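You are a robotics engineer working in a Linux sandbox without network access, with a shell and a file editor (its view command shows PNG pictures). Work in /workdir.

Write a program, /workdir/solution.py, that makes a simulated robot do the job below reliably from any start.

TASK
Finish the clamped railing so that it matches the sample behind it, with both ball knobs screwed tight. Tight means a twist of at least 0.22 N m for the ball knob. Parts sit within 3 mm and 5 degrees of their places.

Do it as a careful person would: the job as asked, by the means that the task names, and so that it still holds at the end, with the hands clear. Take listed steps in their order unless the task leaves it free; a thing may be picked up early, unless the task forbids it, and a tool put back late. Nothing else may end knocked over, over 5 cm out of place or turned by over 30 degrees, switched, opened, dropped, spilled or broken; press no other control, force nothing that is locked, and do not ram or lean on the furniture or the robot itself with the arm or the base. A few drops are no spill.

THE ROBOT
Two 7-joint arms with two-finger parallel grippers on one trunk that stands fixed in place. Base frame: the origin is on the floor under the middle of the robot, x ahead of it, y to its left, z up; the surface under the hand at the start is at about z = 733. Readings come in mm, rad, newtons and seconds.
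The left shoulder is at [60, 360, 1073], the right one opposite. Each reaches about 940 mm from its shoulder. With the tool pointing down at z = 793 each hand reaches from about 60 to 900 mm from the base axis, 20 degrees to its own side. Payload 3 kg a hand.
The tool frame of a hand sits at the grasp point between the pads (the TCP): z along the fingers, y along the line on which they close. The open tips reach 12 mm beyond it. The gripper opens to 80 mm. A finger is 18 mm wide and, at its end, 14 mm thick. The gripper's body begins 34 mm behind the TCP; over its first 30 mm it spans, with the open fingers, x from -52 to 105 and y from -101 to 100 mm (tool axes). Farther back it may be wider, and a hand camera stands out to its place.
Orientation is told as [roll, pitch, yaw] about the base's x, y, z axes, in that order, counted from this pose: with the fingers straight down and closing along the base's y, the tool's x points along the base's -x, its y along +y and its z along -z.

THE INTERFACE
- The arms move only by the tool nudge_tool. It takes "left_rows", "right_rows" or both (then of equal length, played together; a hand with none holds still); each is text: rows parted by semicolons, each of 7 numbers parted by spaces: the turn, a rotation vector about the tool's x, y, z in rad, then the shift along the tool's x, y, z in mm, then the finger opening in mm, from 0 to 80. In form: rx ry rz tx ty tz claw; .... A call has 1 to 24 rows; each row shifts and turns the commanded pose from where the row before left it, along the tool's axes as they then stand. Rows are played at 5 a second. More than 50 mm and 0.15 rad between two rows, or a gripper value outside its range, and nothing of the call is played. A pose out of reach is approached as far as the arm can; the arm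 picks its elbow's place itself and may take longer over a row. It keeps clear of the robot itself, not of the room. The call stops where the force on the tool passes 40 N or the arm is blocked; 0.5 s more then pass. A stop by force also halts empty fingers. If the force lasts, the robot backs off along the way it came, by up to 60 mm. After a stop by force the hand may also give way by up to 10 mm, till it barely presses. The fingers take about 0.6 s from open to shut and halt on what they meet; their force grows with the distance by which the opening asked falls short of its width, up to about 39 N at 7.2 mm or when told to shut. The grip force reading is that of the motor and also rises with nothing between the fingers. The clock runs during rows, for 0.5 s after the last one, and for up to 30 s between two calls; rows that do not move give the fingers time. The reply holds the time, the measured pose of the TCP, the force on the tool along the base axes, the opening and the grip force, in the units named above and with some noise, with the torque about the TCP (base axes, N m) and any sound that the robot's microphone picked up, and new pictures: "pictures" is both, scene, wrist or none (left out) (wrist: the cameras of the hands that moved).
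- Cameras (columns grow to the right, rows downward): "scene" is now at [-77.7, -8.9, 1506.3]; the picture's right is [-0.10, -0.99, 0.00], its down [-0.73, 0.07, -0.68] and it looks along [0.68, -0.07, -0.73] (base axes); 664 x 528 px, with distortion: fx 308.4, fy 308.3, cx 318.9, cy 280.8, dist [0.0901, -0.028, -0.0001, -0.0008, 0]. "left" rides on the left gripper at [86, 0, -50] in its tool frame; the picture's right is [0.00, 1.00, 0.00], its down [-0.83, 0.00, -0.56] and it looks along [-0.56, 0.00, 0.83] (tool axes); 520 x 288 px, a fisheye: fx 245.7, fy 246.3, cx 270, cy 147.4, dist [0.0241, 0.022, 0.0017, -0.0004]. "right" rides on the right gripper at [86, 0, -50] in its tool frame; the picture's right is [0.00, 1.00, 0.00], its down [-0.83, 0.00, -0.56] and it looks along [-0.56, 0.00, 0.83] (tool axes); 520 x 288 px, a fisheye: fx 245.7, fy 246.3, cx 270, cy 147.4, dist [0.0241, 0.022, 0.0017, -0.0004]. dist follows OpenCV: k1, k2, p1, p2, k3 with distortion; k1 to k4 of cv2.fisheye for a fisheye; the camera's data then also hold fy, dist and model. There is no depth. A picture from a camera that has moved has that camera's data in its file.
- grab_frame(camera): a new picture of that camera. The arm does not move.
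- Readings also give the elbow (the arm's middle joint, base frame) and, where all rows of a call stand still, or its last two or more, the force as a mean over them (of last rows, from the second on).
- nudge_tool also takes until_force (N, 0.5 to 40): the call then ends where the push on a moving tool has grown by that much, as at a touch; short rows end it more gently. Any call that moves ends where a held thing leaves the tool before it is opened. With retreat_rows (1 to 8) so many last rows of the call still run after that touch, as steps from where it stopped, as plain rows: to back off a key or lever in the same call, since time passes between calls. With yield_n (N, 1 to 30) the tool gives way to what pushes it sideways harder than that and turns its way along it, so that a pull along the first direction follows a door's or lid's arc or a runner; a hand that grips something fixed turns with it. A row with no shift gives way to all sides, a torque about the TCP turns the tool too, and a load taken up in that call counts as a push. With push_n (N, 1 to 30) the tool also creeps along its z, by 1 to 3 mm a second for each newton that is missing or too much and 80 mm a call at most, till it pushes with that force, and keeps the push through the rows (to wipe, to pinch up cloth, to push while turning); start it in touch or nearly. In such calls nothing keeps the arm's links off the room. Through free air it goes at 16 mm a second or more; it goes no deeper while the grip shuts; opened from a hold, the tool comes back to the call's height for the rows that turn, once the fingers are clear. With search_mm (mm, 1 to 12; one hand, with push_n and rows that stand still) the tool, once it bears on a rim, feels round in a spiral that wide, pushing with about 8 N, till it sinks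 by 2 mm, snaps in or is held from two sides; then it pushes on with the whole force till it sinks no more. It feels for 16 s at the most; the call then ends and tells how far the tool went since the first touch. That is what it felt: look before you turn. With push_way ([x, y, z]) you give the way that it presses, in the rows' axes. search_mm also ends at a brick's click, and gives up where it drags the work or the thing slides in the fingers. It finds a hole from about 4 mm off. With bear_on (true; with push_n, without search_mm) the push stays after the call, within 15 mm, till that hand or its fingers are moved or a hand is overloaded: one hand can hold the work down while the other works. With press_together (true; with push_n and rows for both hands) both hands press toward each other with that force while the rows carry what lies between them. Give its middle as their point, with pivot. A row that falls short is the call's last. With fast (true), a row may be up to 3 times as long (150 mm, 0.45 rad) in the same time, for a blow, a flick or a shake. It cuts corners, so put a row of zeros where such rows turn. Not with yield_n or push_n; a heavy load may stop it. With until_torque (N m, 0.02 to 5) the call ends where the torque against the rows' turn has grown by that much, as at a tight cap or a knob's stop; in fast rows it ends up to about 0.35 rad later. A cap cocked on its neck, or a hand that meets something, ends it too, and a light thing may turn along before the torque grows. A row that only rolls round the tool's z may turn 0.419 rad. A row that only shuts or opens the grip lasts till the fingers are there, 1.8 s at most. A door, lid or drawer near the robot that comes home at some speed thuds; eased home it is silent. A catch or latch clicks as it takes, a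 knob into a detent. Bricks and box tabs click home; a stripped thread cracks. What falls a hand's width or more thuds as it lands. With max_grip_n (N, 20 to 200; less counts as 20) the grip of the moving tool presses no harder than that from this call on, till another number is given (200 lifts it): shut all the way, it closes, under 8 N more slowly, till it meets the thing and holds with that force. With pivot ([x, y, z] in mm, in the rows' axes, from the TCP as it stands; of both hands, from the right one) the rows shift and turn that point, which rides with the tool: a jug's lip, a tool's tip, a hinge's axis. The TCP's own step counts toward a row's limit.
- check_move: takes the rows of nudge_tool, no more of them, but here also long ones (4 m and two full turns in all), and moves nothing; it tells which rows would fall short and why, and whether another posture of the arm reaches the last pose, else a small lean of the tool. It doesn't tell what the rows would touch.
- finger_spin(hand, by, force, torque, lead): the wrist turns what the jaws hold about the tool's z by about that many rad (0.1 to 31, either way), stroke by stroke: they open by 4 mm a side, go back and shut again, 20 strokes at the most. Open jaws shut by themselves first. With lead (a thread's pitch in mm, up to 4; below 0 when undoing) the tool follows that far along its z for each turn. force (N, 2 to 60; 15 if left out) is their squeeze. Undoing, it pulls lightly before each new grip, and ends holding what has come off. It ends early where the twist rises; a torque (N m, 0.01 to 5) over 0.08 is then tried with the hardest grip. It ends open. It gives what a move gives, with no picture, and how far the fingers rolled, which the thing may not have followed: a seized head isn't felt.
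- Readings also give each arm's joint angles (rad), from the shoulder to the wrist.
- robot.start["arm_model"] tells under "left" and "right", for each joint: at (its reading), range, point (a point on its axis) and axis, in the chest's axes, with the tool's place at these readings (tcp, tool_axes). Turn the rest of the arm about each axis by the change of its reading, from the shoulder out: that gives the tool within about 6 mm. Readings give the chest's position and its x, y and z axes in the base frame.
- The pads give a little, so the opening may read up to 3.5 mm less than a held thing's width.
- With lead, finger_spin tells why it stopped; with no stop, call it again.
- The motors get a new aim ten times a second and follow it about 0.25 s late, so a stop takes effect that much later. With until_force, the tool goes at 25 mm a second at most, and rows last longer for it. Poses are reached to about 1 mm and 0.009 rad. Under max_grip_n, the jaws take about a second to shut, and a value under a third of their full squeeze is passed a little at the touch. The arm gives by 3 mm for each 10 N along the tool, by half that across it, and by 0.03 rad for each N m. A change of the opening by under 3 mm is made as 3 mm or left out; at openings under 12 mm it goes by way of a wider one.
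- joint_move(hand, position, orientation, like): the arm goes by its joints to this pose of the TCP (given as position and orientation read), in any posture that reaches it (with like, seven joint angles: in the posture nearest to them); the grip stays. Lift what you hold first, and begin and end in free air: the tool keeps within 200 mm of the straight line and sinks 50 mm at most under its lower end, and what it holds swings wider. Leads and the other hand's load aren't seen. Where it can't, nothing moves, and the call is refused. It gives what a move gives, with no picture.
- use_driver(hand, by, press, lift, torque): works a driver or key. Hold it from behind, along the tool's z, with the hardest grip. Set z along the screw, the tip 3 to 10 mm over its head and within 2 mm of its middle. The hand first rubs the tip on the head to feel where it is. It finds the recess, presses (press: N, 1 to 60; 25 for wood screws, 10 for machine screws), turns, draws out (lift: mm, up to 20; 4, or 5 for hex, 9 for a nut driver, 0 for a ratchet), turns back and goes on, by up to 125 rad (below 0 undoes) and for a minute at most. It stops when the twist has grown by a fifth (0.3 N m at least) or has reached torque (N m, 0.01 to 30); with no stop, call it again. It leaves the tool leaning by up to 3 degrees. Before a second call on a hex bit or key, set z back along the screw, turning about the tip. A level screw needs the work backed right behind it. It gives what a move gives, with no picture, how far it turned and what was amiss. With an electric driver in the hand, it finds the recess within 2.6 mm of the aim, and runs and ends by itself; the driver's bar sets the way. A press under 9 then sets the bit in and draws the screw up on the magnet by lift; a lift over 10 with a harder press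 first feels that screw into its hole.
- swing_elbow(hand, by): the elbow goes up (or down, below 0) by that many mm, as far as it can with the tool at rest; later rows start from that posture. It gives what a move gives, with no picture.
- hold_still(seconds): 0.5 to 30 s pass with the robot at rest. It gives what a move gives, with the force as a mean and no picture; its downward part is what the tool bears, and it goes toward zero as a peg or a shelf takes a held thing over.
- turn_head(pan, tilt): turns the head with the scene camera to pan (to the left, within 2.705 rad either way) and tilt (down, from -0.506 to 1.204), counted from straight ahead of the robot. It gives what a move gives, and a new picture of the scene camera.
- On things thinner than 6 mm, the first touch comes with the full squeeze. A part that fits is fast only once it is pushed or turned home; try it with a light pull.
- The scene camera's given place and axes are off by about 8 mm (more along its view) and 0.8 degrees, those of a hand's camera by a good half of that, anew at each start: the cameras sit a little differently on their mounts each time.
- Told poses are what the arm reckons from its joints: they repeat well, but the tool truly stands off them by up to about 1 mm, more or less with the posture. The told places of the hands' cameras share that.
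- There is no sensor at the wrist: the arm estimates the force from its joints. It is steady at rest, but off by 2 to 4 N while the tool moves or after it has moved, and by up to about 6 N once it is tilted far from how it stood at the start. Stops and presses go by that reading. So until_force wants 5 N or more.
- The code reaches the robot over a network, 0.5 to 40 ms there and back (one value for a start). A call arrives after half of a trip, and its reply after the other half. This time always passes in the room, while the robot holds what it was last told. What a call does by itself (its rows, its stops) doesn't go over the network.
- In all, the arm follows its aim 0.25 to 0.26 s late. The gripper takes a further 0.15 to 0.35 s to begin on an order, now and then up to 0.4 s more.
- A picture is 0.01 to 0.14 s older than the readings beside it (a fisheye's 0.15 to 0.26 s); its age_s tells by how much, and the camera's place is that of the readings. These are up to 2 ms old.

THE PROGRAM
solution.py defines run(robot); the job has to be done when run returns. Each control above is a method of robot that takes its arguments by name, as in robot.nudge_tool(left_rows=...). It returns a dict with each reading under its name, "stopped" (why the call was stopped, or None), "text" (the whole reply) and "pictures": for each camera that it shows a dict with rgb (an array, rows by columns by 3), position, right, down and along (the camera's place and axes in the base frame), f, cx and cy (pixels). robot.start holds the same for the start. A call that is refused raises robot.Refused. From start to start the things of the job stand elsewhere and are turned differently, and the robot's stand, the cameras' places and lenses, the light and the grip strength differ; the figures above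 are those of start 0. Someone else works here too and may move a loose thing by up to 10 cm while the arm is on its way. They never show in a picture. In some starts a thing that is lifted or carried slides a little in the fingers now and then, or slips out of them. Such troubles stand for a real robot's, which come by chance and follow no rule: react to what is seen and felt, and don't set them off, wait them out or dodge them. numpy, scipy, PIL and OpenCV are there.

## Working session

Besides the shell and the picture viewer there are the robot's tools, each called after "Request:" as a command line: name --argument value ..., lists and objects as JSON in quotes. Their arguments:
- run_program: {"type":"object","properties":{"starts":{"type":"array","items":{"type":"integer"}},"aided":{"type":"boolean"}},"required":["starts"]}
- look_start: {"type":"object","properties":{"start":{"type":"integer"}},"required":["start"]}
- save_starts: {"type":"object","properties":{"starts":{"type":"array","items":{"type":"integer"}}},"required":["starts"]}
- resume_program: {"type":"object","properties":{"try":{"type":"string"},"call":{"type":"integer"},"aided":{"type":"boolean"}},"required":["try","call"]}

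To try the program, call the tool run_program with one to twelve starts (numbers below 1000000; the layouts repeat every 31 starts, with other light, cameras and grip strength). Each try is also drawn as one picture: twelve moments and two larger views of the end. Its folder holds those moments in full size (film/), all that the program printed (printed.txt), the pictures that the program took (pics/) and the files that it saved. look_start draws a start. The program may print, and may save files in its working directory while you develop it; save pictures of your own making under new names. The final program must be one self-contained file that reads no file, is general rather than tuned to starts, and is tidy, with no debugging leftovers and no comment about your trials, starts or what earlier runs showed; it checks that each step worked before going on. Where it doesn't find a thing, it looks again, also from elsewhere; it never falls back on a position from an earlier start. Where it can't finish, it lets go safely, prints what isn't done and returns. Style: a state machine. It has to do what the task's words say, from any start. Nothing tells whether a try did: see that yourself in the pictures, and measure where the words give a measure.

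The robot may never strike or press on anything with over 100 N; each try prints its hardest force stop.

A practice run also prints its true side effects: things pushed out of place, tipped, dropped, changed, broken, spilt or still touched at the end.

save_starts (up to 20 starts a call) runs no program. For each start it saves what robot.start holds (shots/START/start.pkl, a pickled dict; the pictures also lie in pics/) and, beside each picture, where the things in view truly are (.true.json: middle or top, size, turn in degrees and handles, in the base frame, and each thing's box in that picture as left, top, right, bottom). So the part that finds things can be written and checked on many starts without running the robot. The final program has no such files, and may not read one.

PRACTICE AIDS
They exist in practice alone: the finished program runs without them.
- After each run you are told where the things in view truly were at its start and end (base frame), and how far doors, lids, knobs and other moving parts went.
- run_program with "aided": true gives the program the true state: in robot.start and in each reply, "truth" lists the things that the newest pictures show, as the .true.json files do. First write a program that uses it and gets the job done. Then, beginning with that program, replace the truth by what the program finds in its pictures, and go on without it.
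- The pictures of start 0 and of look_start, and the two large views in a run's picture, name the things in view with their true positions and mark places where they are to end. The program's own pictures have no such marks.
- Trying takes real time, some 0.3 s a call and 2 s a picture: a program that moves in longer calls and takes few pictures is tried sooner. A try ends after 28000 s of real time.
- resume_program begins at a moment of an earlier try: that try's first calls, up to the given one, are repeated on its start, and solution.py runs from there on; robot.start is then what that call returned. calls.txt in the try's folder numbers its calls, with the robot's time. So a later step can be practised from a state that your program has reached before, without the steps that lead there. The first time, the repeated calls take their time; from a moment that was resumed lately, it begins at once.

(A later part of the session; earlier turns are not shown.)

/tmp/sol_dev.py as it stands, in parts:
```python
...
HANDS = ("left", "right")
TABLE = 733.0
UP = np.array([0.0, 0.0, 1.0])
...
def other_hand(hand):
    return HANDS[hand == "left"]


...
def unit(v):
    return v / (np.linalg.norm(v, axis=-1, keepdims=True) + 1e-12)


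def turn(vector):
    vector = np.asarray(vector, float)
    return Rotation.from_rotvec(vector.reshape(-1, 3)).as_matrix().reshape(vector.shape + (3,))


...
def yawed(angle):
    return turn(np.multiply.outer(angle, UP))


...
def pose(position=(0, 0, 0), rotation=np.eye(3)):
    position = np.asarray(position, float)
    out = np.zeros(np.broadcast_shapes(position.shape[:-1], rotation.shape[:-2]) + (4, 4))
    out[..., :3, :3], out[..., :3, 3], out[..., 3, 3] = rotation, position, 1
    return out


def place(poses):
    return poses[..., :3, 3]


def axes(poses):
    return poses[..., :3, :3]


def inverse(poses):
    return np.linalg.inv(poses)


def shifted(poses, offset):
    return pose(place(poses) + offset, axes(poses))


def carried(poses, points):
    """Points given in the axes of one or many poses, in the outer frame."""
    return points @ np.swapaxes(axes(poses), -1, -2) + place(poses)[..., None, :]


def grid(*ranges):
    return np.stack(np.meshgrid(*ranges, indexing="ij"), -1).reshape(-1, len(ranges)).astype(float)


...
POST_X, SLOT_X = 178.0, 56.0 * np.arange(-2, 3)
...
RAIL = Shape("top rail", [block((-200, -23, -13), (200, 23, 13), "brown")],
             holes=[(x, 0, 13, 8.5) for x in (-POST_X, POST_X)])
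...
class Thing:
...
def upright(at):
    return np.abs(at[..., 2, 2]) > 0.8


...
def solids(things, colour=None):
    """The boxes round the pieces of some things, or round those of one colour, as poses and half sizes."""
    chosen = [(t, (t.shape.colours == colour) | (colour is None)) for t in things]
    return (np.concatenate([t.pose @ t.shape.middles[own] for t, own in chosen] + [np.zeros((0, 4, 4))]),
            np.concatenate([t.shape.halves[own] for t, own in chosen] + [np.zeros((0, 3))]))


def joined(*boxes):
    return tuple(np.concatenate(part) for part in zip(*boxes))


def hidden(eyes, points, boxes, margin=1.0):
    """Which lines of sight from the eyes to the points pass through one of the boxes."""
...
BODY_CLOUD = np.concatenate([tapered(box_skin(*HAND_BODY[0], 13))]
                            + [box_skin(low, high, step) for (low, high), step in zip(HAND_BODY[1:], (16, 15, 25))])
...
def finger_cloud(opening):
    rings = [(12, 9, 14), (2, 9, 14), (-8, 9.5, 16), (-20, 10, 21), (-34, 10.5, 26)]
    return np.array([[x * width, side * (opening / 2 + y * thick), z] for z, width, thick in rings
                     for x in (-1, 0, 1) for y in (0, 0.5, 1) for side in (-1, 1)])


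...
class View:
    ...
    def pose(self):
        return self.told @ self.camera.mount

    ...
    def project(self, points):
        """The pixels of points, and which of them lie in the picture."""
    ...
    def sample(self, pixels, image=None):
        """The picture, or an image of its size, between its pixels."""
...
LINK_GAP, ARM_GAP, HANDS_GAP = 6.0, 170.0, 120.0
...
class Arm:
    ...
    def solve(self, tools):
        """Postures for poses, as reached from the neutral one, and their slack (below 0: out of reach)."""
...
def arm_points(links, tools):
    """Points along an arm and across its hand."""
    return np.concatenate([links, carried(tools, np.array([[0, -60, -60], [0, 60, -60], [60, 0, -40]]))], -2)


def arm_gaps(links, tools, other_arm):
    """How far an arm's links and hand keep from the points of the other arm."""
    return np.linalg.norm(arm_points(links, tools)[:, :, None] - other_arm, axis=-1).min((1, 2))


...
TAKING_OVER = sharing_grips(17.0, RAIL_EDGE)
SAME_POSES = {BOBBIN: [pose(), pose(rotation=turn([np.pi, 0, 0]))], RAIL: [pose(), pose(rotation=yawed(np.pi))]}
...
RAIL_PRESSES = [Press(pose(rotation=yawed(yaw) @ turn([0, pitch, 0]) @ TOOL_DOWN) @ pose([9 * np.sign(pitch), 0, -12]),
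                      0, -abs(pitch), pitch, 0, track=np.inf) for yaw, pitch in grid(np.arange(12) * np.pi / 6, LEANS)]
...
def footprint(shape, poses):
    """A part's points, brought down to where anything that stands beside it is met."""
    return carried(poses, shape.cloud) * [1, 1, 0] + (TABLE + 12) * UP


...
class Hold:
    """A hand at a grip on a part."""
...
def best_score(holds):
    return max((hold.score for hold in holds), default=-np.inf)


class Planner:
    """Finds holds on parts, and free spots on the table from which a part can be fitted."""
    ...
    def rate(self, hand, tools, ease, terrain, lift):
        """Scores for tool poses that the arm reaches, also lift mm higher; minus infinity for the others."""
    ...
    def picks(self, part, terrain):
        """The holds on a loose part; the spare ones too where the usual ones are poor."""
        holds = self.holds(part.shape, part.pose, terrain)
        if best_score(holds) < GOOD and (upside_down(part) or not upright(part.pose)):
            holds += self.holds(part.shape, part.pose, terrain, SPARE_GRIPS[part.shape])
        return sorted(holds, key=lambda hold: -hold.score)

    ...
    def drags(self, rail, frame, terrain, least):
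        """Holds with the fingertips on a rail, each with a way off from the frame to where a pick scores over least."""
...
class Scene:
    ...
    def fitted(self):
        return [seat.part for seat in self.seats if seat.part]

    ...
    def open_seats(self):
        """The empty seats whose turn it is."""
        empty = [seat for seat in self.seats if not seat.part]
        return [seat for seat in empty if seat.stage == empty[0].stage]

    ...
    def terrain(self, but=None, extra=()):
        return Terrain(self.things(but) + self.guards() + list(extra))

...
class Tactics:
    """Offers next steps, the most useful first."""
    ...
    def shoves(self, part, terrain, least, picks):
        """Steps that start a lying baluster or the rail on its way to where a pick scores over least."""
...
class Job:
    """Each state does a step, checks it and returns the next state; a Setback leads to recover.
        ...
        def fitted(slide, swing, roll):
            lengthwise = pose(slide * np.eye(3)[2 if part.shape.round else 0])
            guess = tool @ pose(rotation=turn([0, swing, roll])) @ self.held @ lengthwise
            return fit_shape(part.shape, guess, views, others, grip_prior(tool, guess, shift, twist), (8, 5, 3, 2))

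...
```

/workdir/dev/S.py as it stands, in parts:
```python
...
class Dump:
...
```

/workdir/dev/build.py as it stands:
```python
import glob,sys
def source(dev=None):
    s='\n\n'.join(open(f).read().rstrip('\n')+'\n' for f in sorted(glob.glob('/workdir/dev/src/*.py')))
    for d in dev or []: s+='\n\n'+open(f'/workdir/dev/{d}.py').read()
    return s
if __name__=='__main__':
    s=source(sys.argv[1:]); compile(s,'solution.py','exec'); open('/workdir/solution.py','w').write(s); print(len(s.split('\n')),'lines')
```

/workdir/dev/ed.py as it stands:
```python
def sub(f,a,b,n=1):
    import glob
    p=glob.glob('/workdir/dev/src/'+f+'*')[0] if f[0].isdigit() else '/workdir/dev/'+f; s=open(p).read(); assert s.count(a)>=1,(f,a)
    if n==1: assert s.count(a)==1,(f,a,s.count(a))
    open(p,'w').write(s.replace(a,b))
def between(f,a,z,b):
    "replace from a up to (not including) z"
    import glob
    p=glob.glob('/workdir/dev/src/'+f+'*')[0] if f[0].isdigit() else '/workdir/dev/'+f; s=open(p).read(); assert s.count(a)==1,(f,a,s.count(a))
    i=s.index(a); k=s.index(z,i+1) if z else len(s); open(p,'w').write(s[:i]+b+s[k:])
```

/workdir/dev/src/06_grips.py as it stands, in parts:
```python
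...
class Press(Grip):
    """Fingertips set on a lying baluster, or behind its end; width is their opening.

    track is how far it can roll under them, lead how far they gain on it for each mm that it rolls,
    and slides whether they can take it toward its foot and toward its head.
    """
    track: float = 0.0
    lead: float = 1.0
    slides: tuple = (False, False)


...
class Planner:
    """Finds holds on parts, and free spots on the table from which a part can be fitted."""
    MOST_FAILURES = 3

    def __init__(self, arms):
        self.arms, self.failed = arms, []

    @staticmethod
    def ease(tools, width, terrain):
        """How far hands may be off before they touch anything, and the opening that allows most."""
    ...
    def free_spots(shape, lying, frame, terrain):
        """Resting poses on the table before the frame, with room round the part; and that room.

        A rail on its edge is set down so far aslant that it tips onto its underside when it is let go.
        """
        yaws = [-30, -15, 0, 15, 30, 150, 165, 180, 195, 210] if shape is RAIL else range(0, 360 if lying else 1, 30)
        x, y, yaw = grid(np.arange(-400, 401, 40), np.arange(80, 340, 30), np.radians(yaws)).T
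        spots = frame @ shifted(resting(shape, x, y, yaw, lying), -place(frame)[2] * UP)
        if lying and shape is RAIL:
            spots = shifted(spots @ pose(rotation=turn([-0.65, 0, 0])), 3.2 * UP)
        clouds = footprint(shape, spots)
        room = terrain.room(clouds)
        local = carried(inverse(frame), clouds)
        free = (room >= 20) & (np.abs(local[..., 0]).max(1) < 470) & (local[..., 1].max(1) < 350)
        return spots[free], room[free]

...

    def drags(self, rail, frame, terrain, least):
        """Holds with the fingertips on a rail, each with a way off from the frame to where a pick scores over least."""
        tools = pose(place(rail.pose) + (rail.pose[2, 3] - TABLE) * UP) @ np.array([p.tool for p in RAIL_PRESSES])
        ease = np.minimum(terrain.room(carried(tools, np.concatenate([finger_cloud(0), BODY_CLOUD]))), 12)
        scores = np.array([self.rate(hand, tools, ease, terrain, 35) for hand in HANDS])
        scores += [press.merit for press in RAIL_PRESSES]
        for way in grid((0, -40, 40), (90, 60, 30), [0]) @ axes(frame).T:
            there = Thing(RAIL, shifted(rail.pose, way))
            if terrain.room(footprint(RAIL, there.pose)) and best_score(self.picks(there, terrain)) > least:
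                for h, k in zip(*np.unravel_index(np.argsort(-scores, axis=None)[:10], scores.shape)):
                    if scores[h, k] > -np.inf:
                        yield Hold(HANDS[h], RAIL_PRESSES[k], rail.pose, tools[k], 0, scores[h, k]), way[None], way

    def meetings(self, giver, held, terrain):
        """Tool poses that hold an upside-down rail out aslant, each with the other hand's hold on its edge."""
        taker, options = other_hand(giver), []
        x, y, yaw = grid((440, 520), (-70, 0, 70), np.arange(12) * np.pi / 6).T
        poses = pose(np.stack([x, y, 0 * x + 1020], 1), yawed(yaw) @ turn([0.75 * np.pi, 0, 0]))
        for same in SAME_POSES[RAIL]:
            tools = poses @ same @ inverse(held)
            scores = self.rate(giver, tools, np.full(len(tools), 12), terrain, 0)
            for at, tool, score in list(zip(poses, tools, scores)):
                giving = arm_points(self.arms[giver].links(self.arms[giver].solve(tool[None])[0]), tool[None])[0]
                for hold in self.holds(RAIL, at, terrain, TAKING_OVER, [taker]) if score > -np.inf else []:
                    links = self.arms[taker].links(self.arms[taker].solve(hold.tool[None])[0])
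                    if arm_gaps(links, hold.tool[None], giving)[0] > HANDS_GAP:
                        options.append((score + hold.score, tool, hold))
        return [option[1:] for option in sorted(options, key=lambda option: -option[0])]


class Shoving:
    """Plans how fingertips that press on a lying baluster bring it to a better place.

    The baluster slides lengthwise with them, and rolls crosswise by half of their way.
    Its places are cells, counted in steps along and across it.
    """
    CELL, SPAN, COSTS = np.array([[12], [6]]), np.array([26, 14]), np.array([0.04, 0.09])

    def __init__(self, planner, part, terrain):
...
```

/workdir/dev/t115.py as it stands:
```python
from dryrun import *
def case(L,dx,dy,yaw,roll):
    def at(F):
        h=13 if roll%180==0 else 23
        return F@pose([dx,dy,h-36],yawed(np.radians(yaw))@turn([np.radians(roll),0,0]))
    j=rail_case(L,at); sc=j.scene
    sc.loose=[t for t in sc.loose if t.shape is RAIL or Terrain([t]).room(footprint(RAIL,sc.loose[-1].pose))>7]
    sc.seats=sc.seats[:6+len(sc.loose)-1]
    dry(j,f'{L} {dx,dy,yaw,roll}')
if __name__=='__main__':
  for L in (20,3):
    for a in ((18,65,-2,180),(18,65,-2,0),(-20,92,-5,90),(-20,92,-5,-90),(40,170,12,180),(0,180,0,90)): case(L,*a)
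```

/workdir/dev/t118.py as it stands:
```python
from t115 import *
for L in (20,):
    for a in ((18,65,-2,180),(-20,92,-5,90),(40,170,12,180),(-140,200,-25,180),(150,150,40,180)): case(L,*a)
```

View /workdir/dev/a.png

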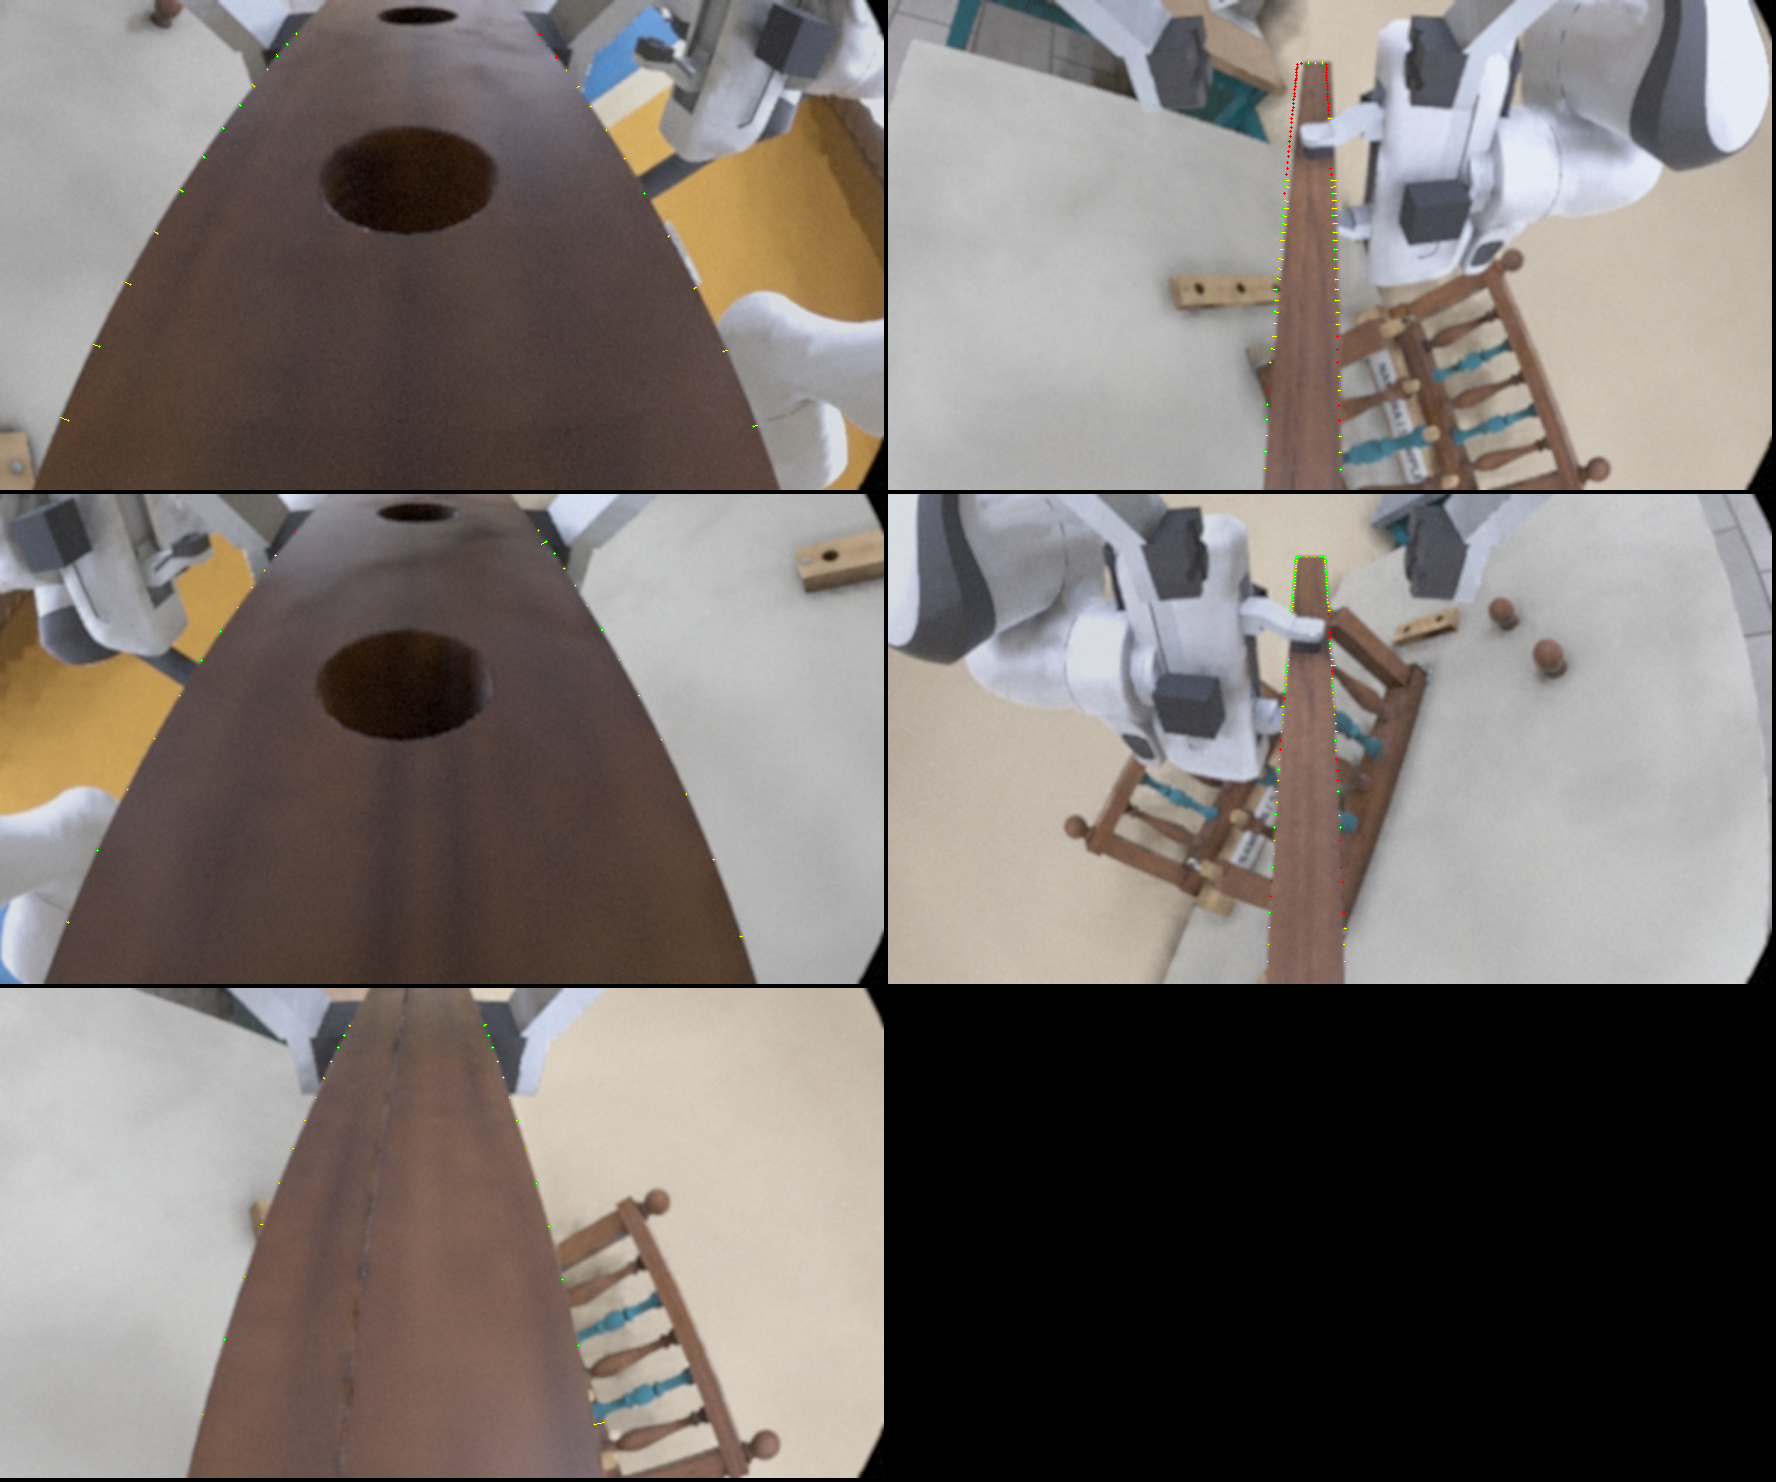

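```bash
cd /workdir/dev; export OMP_NUM_THREADS=1 OPENBLAS_NUM_THREADS=1; sed -i 's/turn(\[-0.65, 0, 0\])), 3.2 \* UP)/turn([-0.61, 0, 0])), 3.3 * UP)/' src/06_grips.py; grep -n "0.61" src/06_grips.py; cat > t120.py <<'EOF'
from S import *
def shown(rail,views,boxes):
    spots, dips = carried(rail, grid(SLOT_X, [0], [-13])[:, None] + grid((0, -28, 28), [0], [0])), []
    for view in views:
        pixels, seen = view.project(spots)
        seen &= unit(spots - view.eye) @ rail[:3, 2] > 0.3
        seen &= ~hidden(view.eye, spots, joined(boxes, view.robot_boxes))
        light = view.sample(pixels).sum(-1)[seen.all(1)]
        dips += list(1 - light[:, 0] / (light[:, 1:].mean(1) + 0.01))
    return round((sum(dips) + 0.15) / (len(dips) + 1),3),len(dips),round(float(np.median(dips)),3) if dips else None
FL=pose(rotation=turn([np.pi,0,0])); out=[]
for f in sorted(glob.glob('/workdir/runs/0[234]*/dump.pkl')):
    run=f.split('/')[-2]
    try:
        D=Dump(run); k=[i for i,s in enumerate(D.d['states']) if s[0]=='choose'][0]; s=D.d['states'][k]
        th=[Thing(getattr(sol_dev,n),p) for n,p in s[3]]+[Thing(getattr(sol_dev,n),p) for n,p,l in s[4]]
        r=[t for t in th if t.shape is RAIL]
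        if not r: continue
        n=min([min(x[3]) for x in D.d['fits'] if x[0]!='FRAME'] or [0]); first=3 if D.d['states'][0][0]=='survey' else 4
        views=[D.view(i) for i in range(first,n)]
        at=r[0].pose; up=at if at[2,2]<0 else at@FL
        out.append((shown(up,views,solids([t for t in th if t is not r[0]])),run,'UPSIDE' if at[2,2]<0 else ''))
    except Exception as e: print(run,repr(e)[:60])
out.sort(key=lambda o:o[0][0]); print(len(out)); [print(o) for o in out[:3]+out[-10:]]; print(min(o[0][1] for o in out))
EOF
timeout 550 python3 t120.py
```

```text
279:            spots = shifted(spots @ pose(rotation=turn([-0.61, 0, 0])), 3.3 * UP)
028_start1012 IndexError('list index out of range')
028_start1020 IndexError('list index out of range')
028_start994 IndexError('list index out of range')
113
((np.float32(-0.014), 28, -0.023), '028_start1005', '')
((np.float32(-0.011), 59, -0.017), '027_start12', '')
((np.float32(-0.011), 30, -0.022), '034_start1080', '')
((0.15, 0, None), '031_start2040', '')
((0.15, 0, None), '031_start2041', '')
((0.15, 0, None), '031_start2042', '')
((0.15, 0, None), '031_start2043', '')
((0.15, 0, None), '031_start2044', '')
((0.15, 0, None), '031_start2045', '')
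((0.15, 0, None), '039_start1172', '')
((0.15, 0, None), '042_start1136', '')
((0.15, 0, None), '043_start1136', 'UPSIDE')
((0.15, 0, None), '044_start1136', 'UPSIDE')
0
```

```bash
cd /workdir/dev; export OMP_NUM_THREADS=1 OPENBLAS_NUM_THREADS=1; python3 - <<'EOF'
s=open('t120.py').read()
s=s.replace("""if x[0]!='FRAME'] or [0]); first=3 if D.d['states'][0][0]=='survey' else 4""","""if x[0] not in('FRAME',) and min(x[3])>5] or [len(D.d['views'])]); first=3 if D.d['states'][0][0]=='survey' else 4""").replace("out[-10:]","out[-12:]")
open('t120.py','w').write(s)
EOF
timeout 550 python3 t120.py
```

```text
028_start1012 IndexError('list index out of range')
028_start1020 IndexError('list index out of range')
028_start994 IndexError('list index out of range')
113
((np.float32(-0.014), 28, -0.023), '028_start1005', '')
((np.float32(-0.011), 59, -0.017), '027_start12', '')
((np.float32(-0.011), 30, -0.022), '034_start1080', '')
((np.float32(0.015), 52, 0.008), '026_start27', '')
((np.float32(0.015), 52, 0.012), '027_start27', '')
((np.float32(0.016), 52, 0.007), '031_start2044', '')
((np.float32(0.016), 42, 0.008), '034_start1073', '')
((np.float32(0.017), 40, 0.021), '032_start1026', '')
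((np.float32(0.019), 33, 0.017), '030_start2034', '')
((np.float32(0.02), 52, 0.011), '025_start22', '')
((np.float32(0.026), 32, 0.022), '027_start34', '')
((0.15, 0, None), '039_start1172', '')
((np.float32(0.786), 25, 0.843), '042_start1136', '')
((np.float32(0.786), 25, 0.828), '043_start1136', 'UPSIDE')
((np.float32(0.79), 25, 0.842), '044_start1136', 'UPSIDE')
0
```

```bash
cd /workdir/dev; cat > tail_edge.py <<'EOF'
Job.MOST_SETBACKS = 4
_E={'edge':True,'drag':True}
_fs=Planner.free_spots
def _fs2(shape,lying,frame,terrain):
    spots,room=_fs(shape,lying,frame,terrain)
    if shape is RAIL and lying and _E['edge']:
        spots=shifted(spots@pose(rotation=turn([0.61,0,0])),-3.3*UP)
        near=carried(inverse(frame),place(spots))[:,1]<180
        spots,room=spots[near],room[near]
    return spots,room
Planner.free_spots=staticmethod(_fs2)
_ld=Job.lay_down
def lay_down(self):
    rail=self.step.part.shape is RAIL; n=_ld(self)
    if rail: _E['edge']=False
    return n
Job.lay_down=lay_down
_steps=Tactics.steps
def _steps2(self):
    for part in self.scene.loose:
        if part.shape is RAIL and not upright(part.pose) and _E['drag']:
            _E['drag']=False
            yield from self.shoves(part,self.scene.terrain(part),-1,None)
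    if self.scene.open_seats()[0].stage==2: raise SystemExit
    yield from _steps(self)
Tactics.steps=_steps2
EOF
sed -i 's/raise SystemExit/Job.MOST_VAIN_SURVEYS=0; return/' tail_edge.py; cd ..; python3 dev/build.py tail_log tail_state tail_edge
```

```text
2715 lines
```

Request:
resume_program --try "043_start1136" --call 361

```text
start 1136: the program ran to its end; ended at 1435 s after 302 calls; force stops 0; side effects: none; picture: runs/045_start1136/film.png
truly, at the start (base frame, mm): brown vase baluster middle [811.0, -13.0, 749.0], turned -168.0 degrees; teal bobbin baluster middle [710.0, -460.0, 828.0], turned -90.0 degrees; brown vase baluster middle [727.0, 108.0, 749.0], turned 95.0 degrees; teal bobbin baluster middle [780.0, -460.0, 828.0], turned -90.0 degrees; brown vase baluster middle [734.0, 255.0, 749.0], turned -78.0 degrees; top rail middle [613.0, -137.0, 746.0], turned -101.0 degrees; ball knob middle [505.0, -327.0, 757.0], turned -77.0 degrees; ball knob middle [583.0, -428.0, 757.0], turned -71.0 degrees
truly, at the end (base frame, mm): brown vase baluster middle [740.0, -150.0, 844.0], turned 135.0 degrees; teal bobbin baluster middle [740.0, -95.0, 844.0], turned -39.0 degrees; brown vase baluster middle [739.0, -262.0, 844.0], turned 41.0 degrees; teal bobbin baluster middle [740.0, -207.0, 844.0], turned -48.0 degrees; brown vase baluster middle [740.0, -38.0, 844.0], turned 139.0 degrees; top rail middle [740.0, -149.0, 932.0], turned -90.0 degrees; ball knob middle [505.0, -327.0, 757.0], turned -77.0 degrees; ball knob middle [583.0, -428.0, 757.0], turned -71.0 degrees
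Setback: the brown baluster did not come up: stopped in row 6 (left hand): the held thing left the tool; the commanded pose is now the measured one.
Setback: the left hand did not get there: stopped in row 17 (left hand): the held thing left the tool; the commanded pose is now the measured one.
Not done: a ball knob is not in its place; a ball knob is not in its place.
```

```bash
cd /workdir; sed -n '/SHOVE top rail/,$p' runs/045_start1136/log.txt | sed 's/; the commanded pose[^[]*//' | grep -v "sup 0\.[0-3]" | cut -c1-200
```

```text
[996s c98] SHOVE top rail [ 674.3 -169.   745.7] r(0,-21,t0)o0s2.0   (array([-90. ,   0.2,  -0.2]), array([-90. ,   0.2,  -0.2]))
[1001s c100]       fit#17 refit RAIL [35] sup 0.94 n 91 err 2.2 moved [ 2.6 -2.2  0.1] 3.7
[1004s c102]       fit#18 refit RAIL [35, 36] sup 0.97 n 156 err 1.2 moved [-0.   1.4  0.2] 1.8
[1006s c103]     q [0.15, 0.65, 0.09, 2.0, -0.78, 0.18, 0.96] solve [0.44, 0.65, -0.16, 2.05, -0.2, 0.1, 0.53]
[1007s c104]       glide [ 680.9 -169.8  778.2] at [ 681.4 -170.1  777.8] F [-2.  -1.   2.6]
[1010s c105]     nudge_tool right {'until_force': 8} -> stopped in row 7 (right hand): the force on the tool changed by as much as was asked[ 681.5 -170.   773.8] F [-0.6  0.9  2.8] w 0.0   
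[1010s c105]       glide [ 680.9 -169.8  762.2] at [ 681.5 -170.   773.8] F [-0.6  0.9  2.8]
[1021s c109]       fit#19 refit RAIL [37] sup 0.96 n 126 err 2.1 moved [-5.9  1.9  0. ] 44.9
[1021s c109] CHOOSE
[1026s c112] PICK top rail [ 588.8 -167.8  745.9] l(-50,-10,t-0)o70s2.2   
[1032s c115]       fit#20 refit RAIL [39] sup 0.98 n 97 err 4.2 moved [ 0.5  3.3 -0.1] 4.2
[1036s c117]       fit#21 refit RAIL [39, 40] sup 0.98 n 161 err 3.0 moved [ 1.1  5.2 -0.6] 6.3
[1047s c123]       fit#22 fitted RAIL [41] sup 0.95 n 18 err 1.5 moved [ 1.5 -0.4 -0.7] 2.8
[1047s c123] HAND_OVER
[1057s c127]       fit#24 fitted RAIL [42, 43] sup 0.41 n 50 err 1.4 moved [-5.9  3.1 -6.3] 47.9
[1057s c127]       fit#46 fitted RAIL [42, 43] sup 0.40 n 49 err 1.5 moved [-7.2  3.8 -7.6] 49.9
[1079s c135]       fit#56 fitted RAIL [44] sup 1.00 n 24 err 1.5 moved [-0.8  0.5  2.3] 3.3
[1079s c135] CARRY
[1085s c136] LAY_DOWN top rail [ 520.2   70.3 1021.5] r(50,10,t-0)o51s2.3   
[1085s c137]       fit#57 fitted RAIL [45] sup 1.00 n 26 err 1.5 moved [ 0.  -0.1 -0.6] 1.7
[1089s c139]     lower -> 0.8
[1097s c142] SURVEY
[1136s c161] CHOOSE
[1136s c162] SHOVE top rail [572.4  82.9 756.2] l(0,0,t0)o0s2.5   (array([-90. ,   0.2,  -0.2]), array([-90. ,   0.2,  -0.2]))
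[1142s c164]       fit#58 refit RAIL [54] sup 0.89 n 108 err 3.1 moved [ 0.6  0.3 -0. ] 1.4
[1145s c166]       fit#59 refit RAIL [54, 55] sup 0.71 n 165 err 2.3 moved [-1.4  4.  -0.3] 4.9
[1146s c167]     q [-0.08, 0.58, 0.56, 2.09, -0.51, 0.61, 0.31] solve [0.49, 0.49, 0.0, 2.11, 0.01, 0.54, -0.04]
[1148s c168]       glide [570.8  87.1 796.2] at [569.9  87.  796.2] F [-2.  -1.8  0.3]
[1150s c169]     nudge_tool left {'until_force': 8} -> stopped in row 6 (left hand): the force on the tool changed by as much as was asked[569.7  87.2 791.1] F [-1.5  0.8  4.5] w 0.0   
[1150s c169]       glide [570.8  87.1 780.2] at [569.7  87.2 791.1] F [-1.5  0.8  4.5]
[1162s c173]       fit#60 refit RAIL [56] sup 0.68 n 103 err 4.1 moved [44.7  1.5  0. ] 47.6
[1162s c173] CHOOSE
[1166s c175]       GONE fit#61 top rail [490.   87.  755.8] [57]
[1166s c175] SURVEY
[1199s c193] CHOOSE
[1199s c194] PICK top rail [544.4  88.2 746.4] l(-50,-10,t-0)o70s2.2   
[1205s c196]       fit#62 refit RAIL [66] sup 0.99 n 113 err 3.9 moved [-0.2  2.3 -0.1] 2.9
[1208s c198]       fit#63 refit RAIL [66, 67] sup 0.98 n 179 err 2.9 moved [-0.7  5.  -0.8] 6.6
[1219s c204]       fit#64 fitted RAIL [68] sup 1.00 n 17 err 1.5 moved [ 1.   0.2 -0.8] 2.9
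[1219s c204] HAND_OVER
[1225s c205]     nudge_tool left {} -> stopped in row 17 (left hand): the held thing left the tool[ 546.2  113.  1019.9] F [ 2.7 -1.7 -0.6] w 0.0   
[1225s c205] SETBACK the left hand did not get there: stopped in row 17 (left hand): the held thing left the tool
[1225s c205] BACK_OFF
[1232s c208] SURVEY
[1271s c227] CHOOSE
[1271s c228] PICK top rail [468.5  88.6 746.4] r(-50,-10,t0)o70s2.2   
[1280s c230]       fit#65 refit RAIL [77] sup 0.99 n 115 err 3.8 moved [0.9 0.8 0. ] 1.9
[1284s c232]       fit#66 refit RAIL [77, 78] sup 0.99 n 187 err 2.7 moved [ 0.7  0.8 -0.1] 1.8
[1295s c238]       fit#69 fitted RAIL [79] sup 0.67 n 18 err 1.5 moved [0.2 0.1 0.4] 1.4
[1295s c238]       fit#80 fitted RAIL [79] sup 0.72 n 21 err 1.5 moved [0.3 0.1 0.7] 2.3
[1295s c238]       fit#89 fitted RAIL [79] sup 0.72 n 21 err 1.5 moved [  0.2  -1.8 -11.2] 50.2
[1295s c238]       fit#91 fitted RAIL [79] sup 0.69 n 20 err 1.5 moved [0.4 0.1 0.7] 2.0
[1295s c238] HAND_OVER
[1306s c242]       fit#100 fitted RAIL [80, 81] sup 0.51 n 44 err 1.5 moved [ 0.8  0.9 -0.6] 7.0
[1306s c242]       fit#111 fitted RAIL [80, 81] sup 0.50 n 47 err 1.5 moved [0.3 0.2 0.8] 1.8
[1306s c242]       fit#122 fitted RAIL [80, 81] sup 0.64 n 54 err 1.5 moved [0.7 0.4 0.2] 3.0
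[1328s c250]       fit#133 fitted RAIL [82] sup 1.00 n 19 err 1.5 moved [ 0.7 -0.1  1.3] 5.0
[1328s c250] CARRY
[1334s c251] LAY_DOWN top rail [ 517.5  -60.9 1020.2] l(-50,-10,t-35)o51s1.7   
[1334s c252]       fit#134 fitted RAIL [83] sup 0.97 n 28 err 1.5 moved [-0.1  0.2 -0.9] 3.4
[1338s c254]     lower -> -0.9
[1346s c257] SURVEY
[1386s c277] CHOOSE
[1386s c278] PICK top rail [529.6 -80.2 746.5] r(0,0,t-0)o70s2.2 seat  
[1393s c280]       fit#135 refit RAIL [92] sup 0.98 n 121 err 2.6 moved [1.3 2.6 0. ] 3.8
[1397s c282]       fit#136 refit RAIL [92, 93] sup 0.99 n 174 err 1.8 moved [-0.2  0.1 -0.2] 0.5
[1408s c288]       fit#137 fitted RAIL [94] sup 1.00 n 25 err 1.5 moved [1.1 0.  0.5] 2.2
[1408s c288] CARRY
[1411s c289] FIT top rail [531.9 -77.7 842.3] r(0,0,t-0)o71s2.4 seat  
[1415s c292]       fit#139 anchor FRAME [96] sup 0.91 n 86 err 1.0 moved [ 0.7 -0.7  0.4] 1.1
[1415s c292]       fit#140 fitted RAIL [95, 96] sup 0.91 n 90 err 0.7 moved [-0.2 -2.  -0.5] 2.9
[1420s c294]     lower -> 0.2
[1420s c294] RELEASE
[1427s c299]       fit#142 anchor FRAME [98] sup 0.77 n 66 err 1.0 moved [ 0.3 -0.2  0.2] 0.5
[1427s c299]       fit#143 confirm RAIL [97, 98] sup 0.86 n 167 err 1.6 moved [ 0.6  2.  -0.6] 2.5
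[1427s c299] CHOOSE
[1435s c302] GIVE_UP
```

```bash
cd /workdir/dev; export OMP_NUM_THREADS=1 OPENBLAS_NUM_THREADS=1; cat > e210.py <<'EOF'
from ed import *
between('06','    def drags(self','class Shoving','''    def drags(self, rail, frame, terrain, least):
        """Holds with the fingertips on a rail, each with a way off from the frame to where a pick scores over least."""
        tools = pose(place(rail.pose) + (rail.pose[2, 3] - TABLE) * UP) @ np.array([p.tool for p in RAIL_PRESSES])
        ease = np.minimum(terrain.room(carried(tools, np.concatenate([finger_cloud(0), BODY_CLOUD]))), 12)
        holds = [Hold(hand, press, rail.pose, tool, 0, score + press.merit) for hand in HANDS
                 for press, tool, score in zip(RAIL_PRESSES, tools, self.rate(hand, tools, ease, terrain, 35))
                 if score > -np.inf]
        for way in grid((0, -40, 40), (90, 60, 30), [0]) @ axes(frame).T:
            there = Thing(RAIL, shifted(rail.pose, way))
            if terrain.room(footprint(RAIL, there.pose)) and best_score(self.picks(there, terrain)) > least:
                yield from ((hold, way[None], way) for hold in sorted(holds, key=lambda hold: -hold.score)[:10])

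    def meetings(self, giver, held, terrain):
        """Tool poses that hold an upside-down rail out aslant, each with the other hand's hold on its edge."""
        def links(hand, tool):
            return self.arms[hand].links(self.arms[hand].solve(tool[None])[0])

        taker, options = other_hand(giver), []
        x, y, yaw = grid((440, 520), (-70, 0, 70), np.arange(12) * np.pi / 6).T
        poses = pose(np.stack([x, y, 0 * x + 1020], 1), yawed(yaw) @ turn([0.75 * np.pi, 0, 0]))
        for same in SAME_POSES[RAIL]:
            tools = poses @ same @ inverse(held)
            scores = self.rate(giver, tools, np.full(len(tools), 12), terrain, 0)
            for k in np.flatnonzero(scores > -np.inf):
                giving = arm_points(links(giver, tools[k])[0], tools[k])
                options += [(scores[k] + hold.score, tools[k], hold)
                            for hold in self.holds(RAIL, poses[k], terrain, TAKING_OVER, [taker])
                            if arm_gaps(links(taker, hold.tool), hold.tool[None], giving)[0] > HANDS_GAP]
        return [option[1:] for option in sorted(options, key=lambda option: -option[0])]


''')
sub('06','''    """Fingertips set on a lying baluster, or behind its end; width is their opening.

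    track is how far it can roll under them, lead how far they gain on it for each mm that it rolls,
''','''    """Fingertips set on a lying part, or behind its end; width is their opening.

    track is how far a baluster can roll under them, lead how far they gain on it for each mm that it rolls,
''')
sub('06','''    """Finds holds on parts, and free spots on the table from which a part can be fitted."""''','''    """Finds holds on parts, and the places and ways that bring a part to where it can be fitted from."""''')
EOF
python3 e210.py; timeout 100 python3 t118.py | cut -c1-200; grep -E "to[lr][_(]" /tmp/dry_v14.txt | cut -c1-260; awk '{print $1, $NF}' /tmp/dry_v14.txt | tr '\n' ';'
```

```text
20 (18, 65, -2, 180) SHOVE[-90.  -0.]tor(0,-21,t0)o0s2.0 tol(-50,-10,t0)o70s2.2 MEET0/78 [ 549.  112. 1024.] r(50,10,t-45)o50s0.5 gap53 parkTrue 2s tol(-50,-10,t0)o70s2.2_[510.  89.] TIP tor> bar> bar
20 (-20, 92, -5, 90) SHOVE[-90.  -0.]tor(0,0,t0)o0s2.5 tol(0,0,t0)o50s1.3_[ 570. -151.] TIP tor> bar> bar> DONE 4s
20 (40, 170, 12, 180) tol(-50,-10,t0)o70s2.2 MEET0/78 [ 549.  112. 1024.] r(50,10,t-45)o50s0.5 gap53 parkTrue 2s tol(-50,-10,t0)o70s2.2_[510.  89.] TIP tor> bar> bar> DONE 5s
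20 (-140, 200, -25, 180) tol(-50,-10,t0)o70s2.2 MEET0/78 [ 549.  112. 1024.] r(50,10,t-45)o50s0.5 gap53 parkTrue 2s tol(-50,-10,t0)o70s2.2_[510.  89.] TIP tor> bar> DONE 4s
20 (150, 150, 40, 180) tol(-50,-10,t0)o70s2.3 MEET0/78 [ 549.  112. 1024.] r(50,10,t-45)o50s0.5 gap53 parkTrue 2s tol(-50,-10,t0)o70s2.3_[510.  89.] TIP tor> bar> bar> DONE 4s
4 tol_ SHOVE[12.  1.]brl(-31,-7,t-2)o0s1.1 SHOVE[ 13. -11.]brl(37,0,t-2)o0s2.4 brr_ brl> brr> brl_ brl> ter> ter> tol> bar> bal> DONE 130s
12 tol_ SHOVE[-9. 59.]brr(-94.0,14,t-0)o80s2.2 SHOVE[6. 1.]brl(68,29,t-0)o0s1.2 SHOVE[-4. 24.]brr(-94.0,21,t-0)o80s2.1 brl(71,30,t0)o40s1.0> brl_ brr> brl_ brl> ter> ter> tor> bar> bar_ bal> DONE 85s
16 tol_ SHOVE[-12.   1.]brl(-31,7,t-1)o0s1.7 brr_ brl> brr> brl_ brl> ter> ter> tol> bar> bal> DONE 37s
25 tor_ SHOVE[  4. -38.]brr(37,29,t-2)o0s0.2 SHOVE[12. -3.]brr(68,-14,t2)o0s0.6 SHOVE[ -7. -60.]brr(37,29,t-2)o0s1.2 brr(36,0,t-12)o21s-0.7_ brr> brl_ brr> brr_ brl> ter> ter> tor> bar> bar_ bal> DONE 197s
0 60s;1 135s;2 14s;3 33s;4 130s;5 18s;6 22s;7 32s;8 39s;9 21s;10 24s;11 19s;12 85s;13 88s;14 16s;15 20s;16 37s;17 11s;18 17s;19 207s;20 79s;21 73s;22 21s;23 41s;24 20s;25 197s;26 23s;27 128s;28 101s;29 19s;30 12s; ;real 29m6.619s;user 28m54.380s;sys 0m5.090s;
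```

```bash
cd /workdir; cat runs/02[5-9]*/printed.txt runs/03*/printed.txt runs/040*/printed.txt | grep -E "^(Setback|Not done)" | sed -E 's/stopped in row [0-9]+ \((left|right) hand\)//; s/(left|right) hand/X hand/; s/; the commanded.*//' | cut -c1-130 | sort | uniq -c | sort -rn | head -40; ls -d runs/02[5-9]* runs/03* runs/040* | wc -l; cd dev; export OMP_NUM_THREADS=1 OPENBLAS_NUM_THREADS=1; timeout 400 python3 t18.py 16 12
```

```text
     31 Setback: the X hand did not get there: : the held thing left the tool
     30 Setback: joint_move was refused: it found no way there; nothing moved.
     26 Setback: the hand met something over the brown baluster.
     19 Setback: the brown baluster did not come up: : the held thing left the tool
     13 Setback: the ball knob is no longer where it was.
     12 Setback: the fingers met something beside the brown baluster.
     10 Setback: the cameras do not agree on where the frame is.
      7 Setback: the fingertips did not find the top of the brown baluster.
      7 Setback: the brown baluster, or a thing beside it, is no longer where it was.
      7 Setback: the brown baluster did not stay where it was laid.
      6 Setback: the brown baluster did not follow the fingertips.
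      6 Setback: the ball knob did not come up: : the held thing left the tool
      5 Not done: a brown baluster is not in its place; a top rail is not in its place; a ball knob is not in its place; a ball knob is no
      3 Setback: the top rail did not come up: : the held thing left the tool
      3 Setback: the ball knob, or a thing beside it, is no longer where it was.
      3 Setback: the ball knob did not stay where it was laid.
      3 Setback: something is in the way under the brown baluster.
      3 Not done: the frame and the sample were not made out.
      2 Setback: the teal baluster did not come up: : the held thing left the tool
      1 Setback: there is no way to the brown baluster.
      1 Setback: the teal baluster is no longer where it was.
      1 Setback: the teal baluster did not stay where it was laid.
      1 Setback: the hand met something over the teal baluster.
      1 Setback: the fingers met something beside the top rail.
      1 Setback: the brown baluster met something.
      1 Setback: the brown baluster lies too far askew in the fingers.
      1 Setback: the brown baluster does not sit in its place.
      1 Setback: the ball knob does not sit in its place.
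      1 Setback: the ball knob does not go into its place.
      1 Setback: the ball knob does not come tight.
      1 Setback: the X hand did not get there: it fell short.
      1 Setback: the X hand did not get there: : the force on the tool passed its limit at 64 N (the readings are from after the stop)
      1 Setback: something is in the way under the ball knob.
      1 Setback: a top rail is not seen where it was.
      1 Setback: a ball knob is not seen where it was.
      1 Not done: a top rail is not in its place; a ball knob is not in its place; a ball knob is not in its place.
      1 Not done: a teal baluster is not in its place; a top rail is not in its place; a ball knob is not in its place; a ball knob is not
      1 Not done: a brown baluster is not in its place; a teal baluster is not in its place; a teal baluster is not in its place; a top ra
      1 Not done: a brown baluster is not in its place; a brown baluster is not in its place; a brown baluster is not in its place; a teal
      1 Not done: a ball knob is not in its place.
129
16 tol_ SHOVE[-12.   1.]brl(-31,7,t-1)o0s1.7 brr_ brl> brr> brl_ brl> ter> ter> tol> bar> bal> DONE 30s
12 tol_ SHOVE[-9. 59.]brr(-94.0,14,t-0)o80s2.2 SHOVE[6. 1.]brl(68,29,t-0)o0s1.2 SHOVE[-4. 24.]brr(-94.0,21,t-0)o80s2.1 brl(71,30,t0)o40s1.0> brl_ brr> brl_ brl> ter> ter> tor> bar> bar_ bal> DONE 73s
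```

```bash
cd /workdir; cp -r dev/src /tmp/src_v15; python3 dev/build.py; awk 'length>120{print FILENAME": "FNR}' solution.py; python3 -m pyflakes solution.py 2>&1 | head; grep -nE "open\(|pickle|truth|tail|_log|TODO" solution.py; python3 - <<'EOF'
import re
s=open('/workdir/solution.py').read()
names=set(re.findall(r'def (\w+)',s))|set(re.findall(r'^([A-Z_]+)\b',s,re.M))
print([n for n in names if len(re.findall(r'\b'+n+r'\b',s))<2])
EOF
md5sum solution.py
```

```text
2604 lines
python3.13: No module named pyflakes
['run']
e274c4863275e816f8d2c6dd905f2817  solution.py
```

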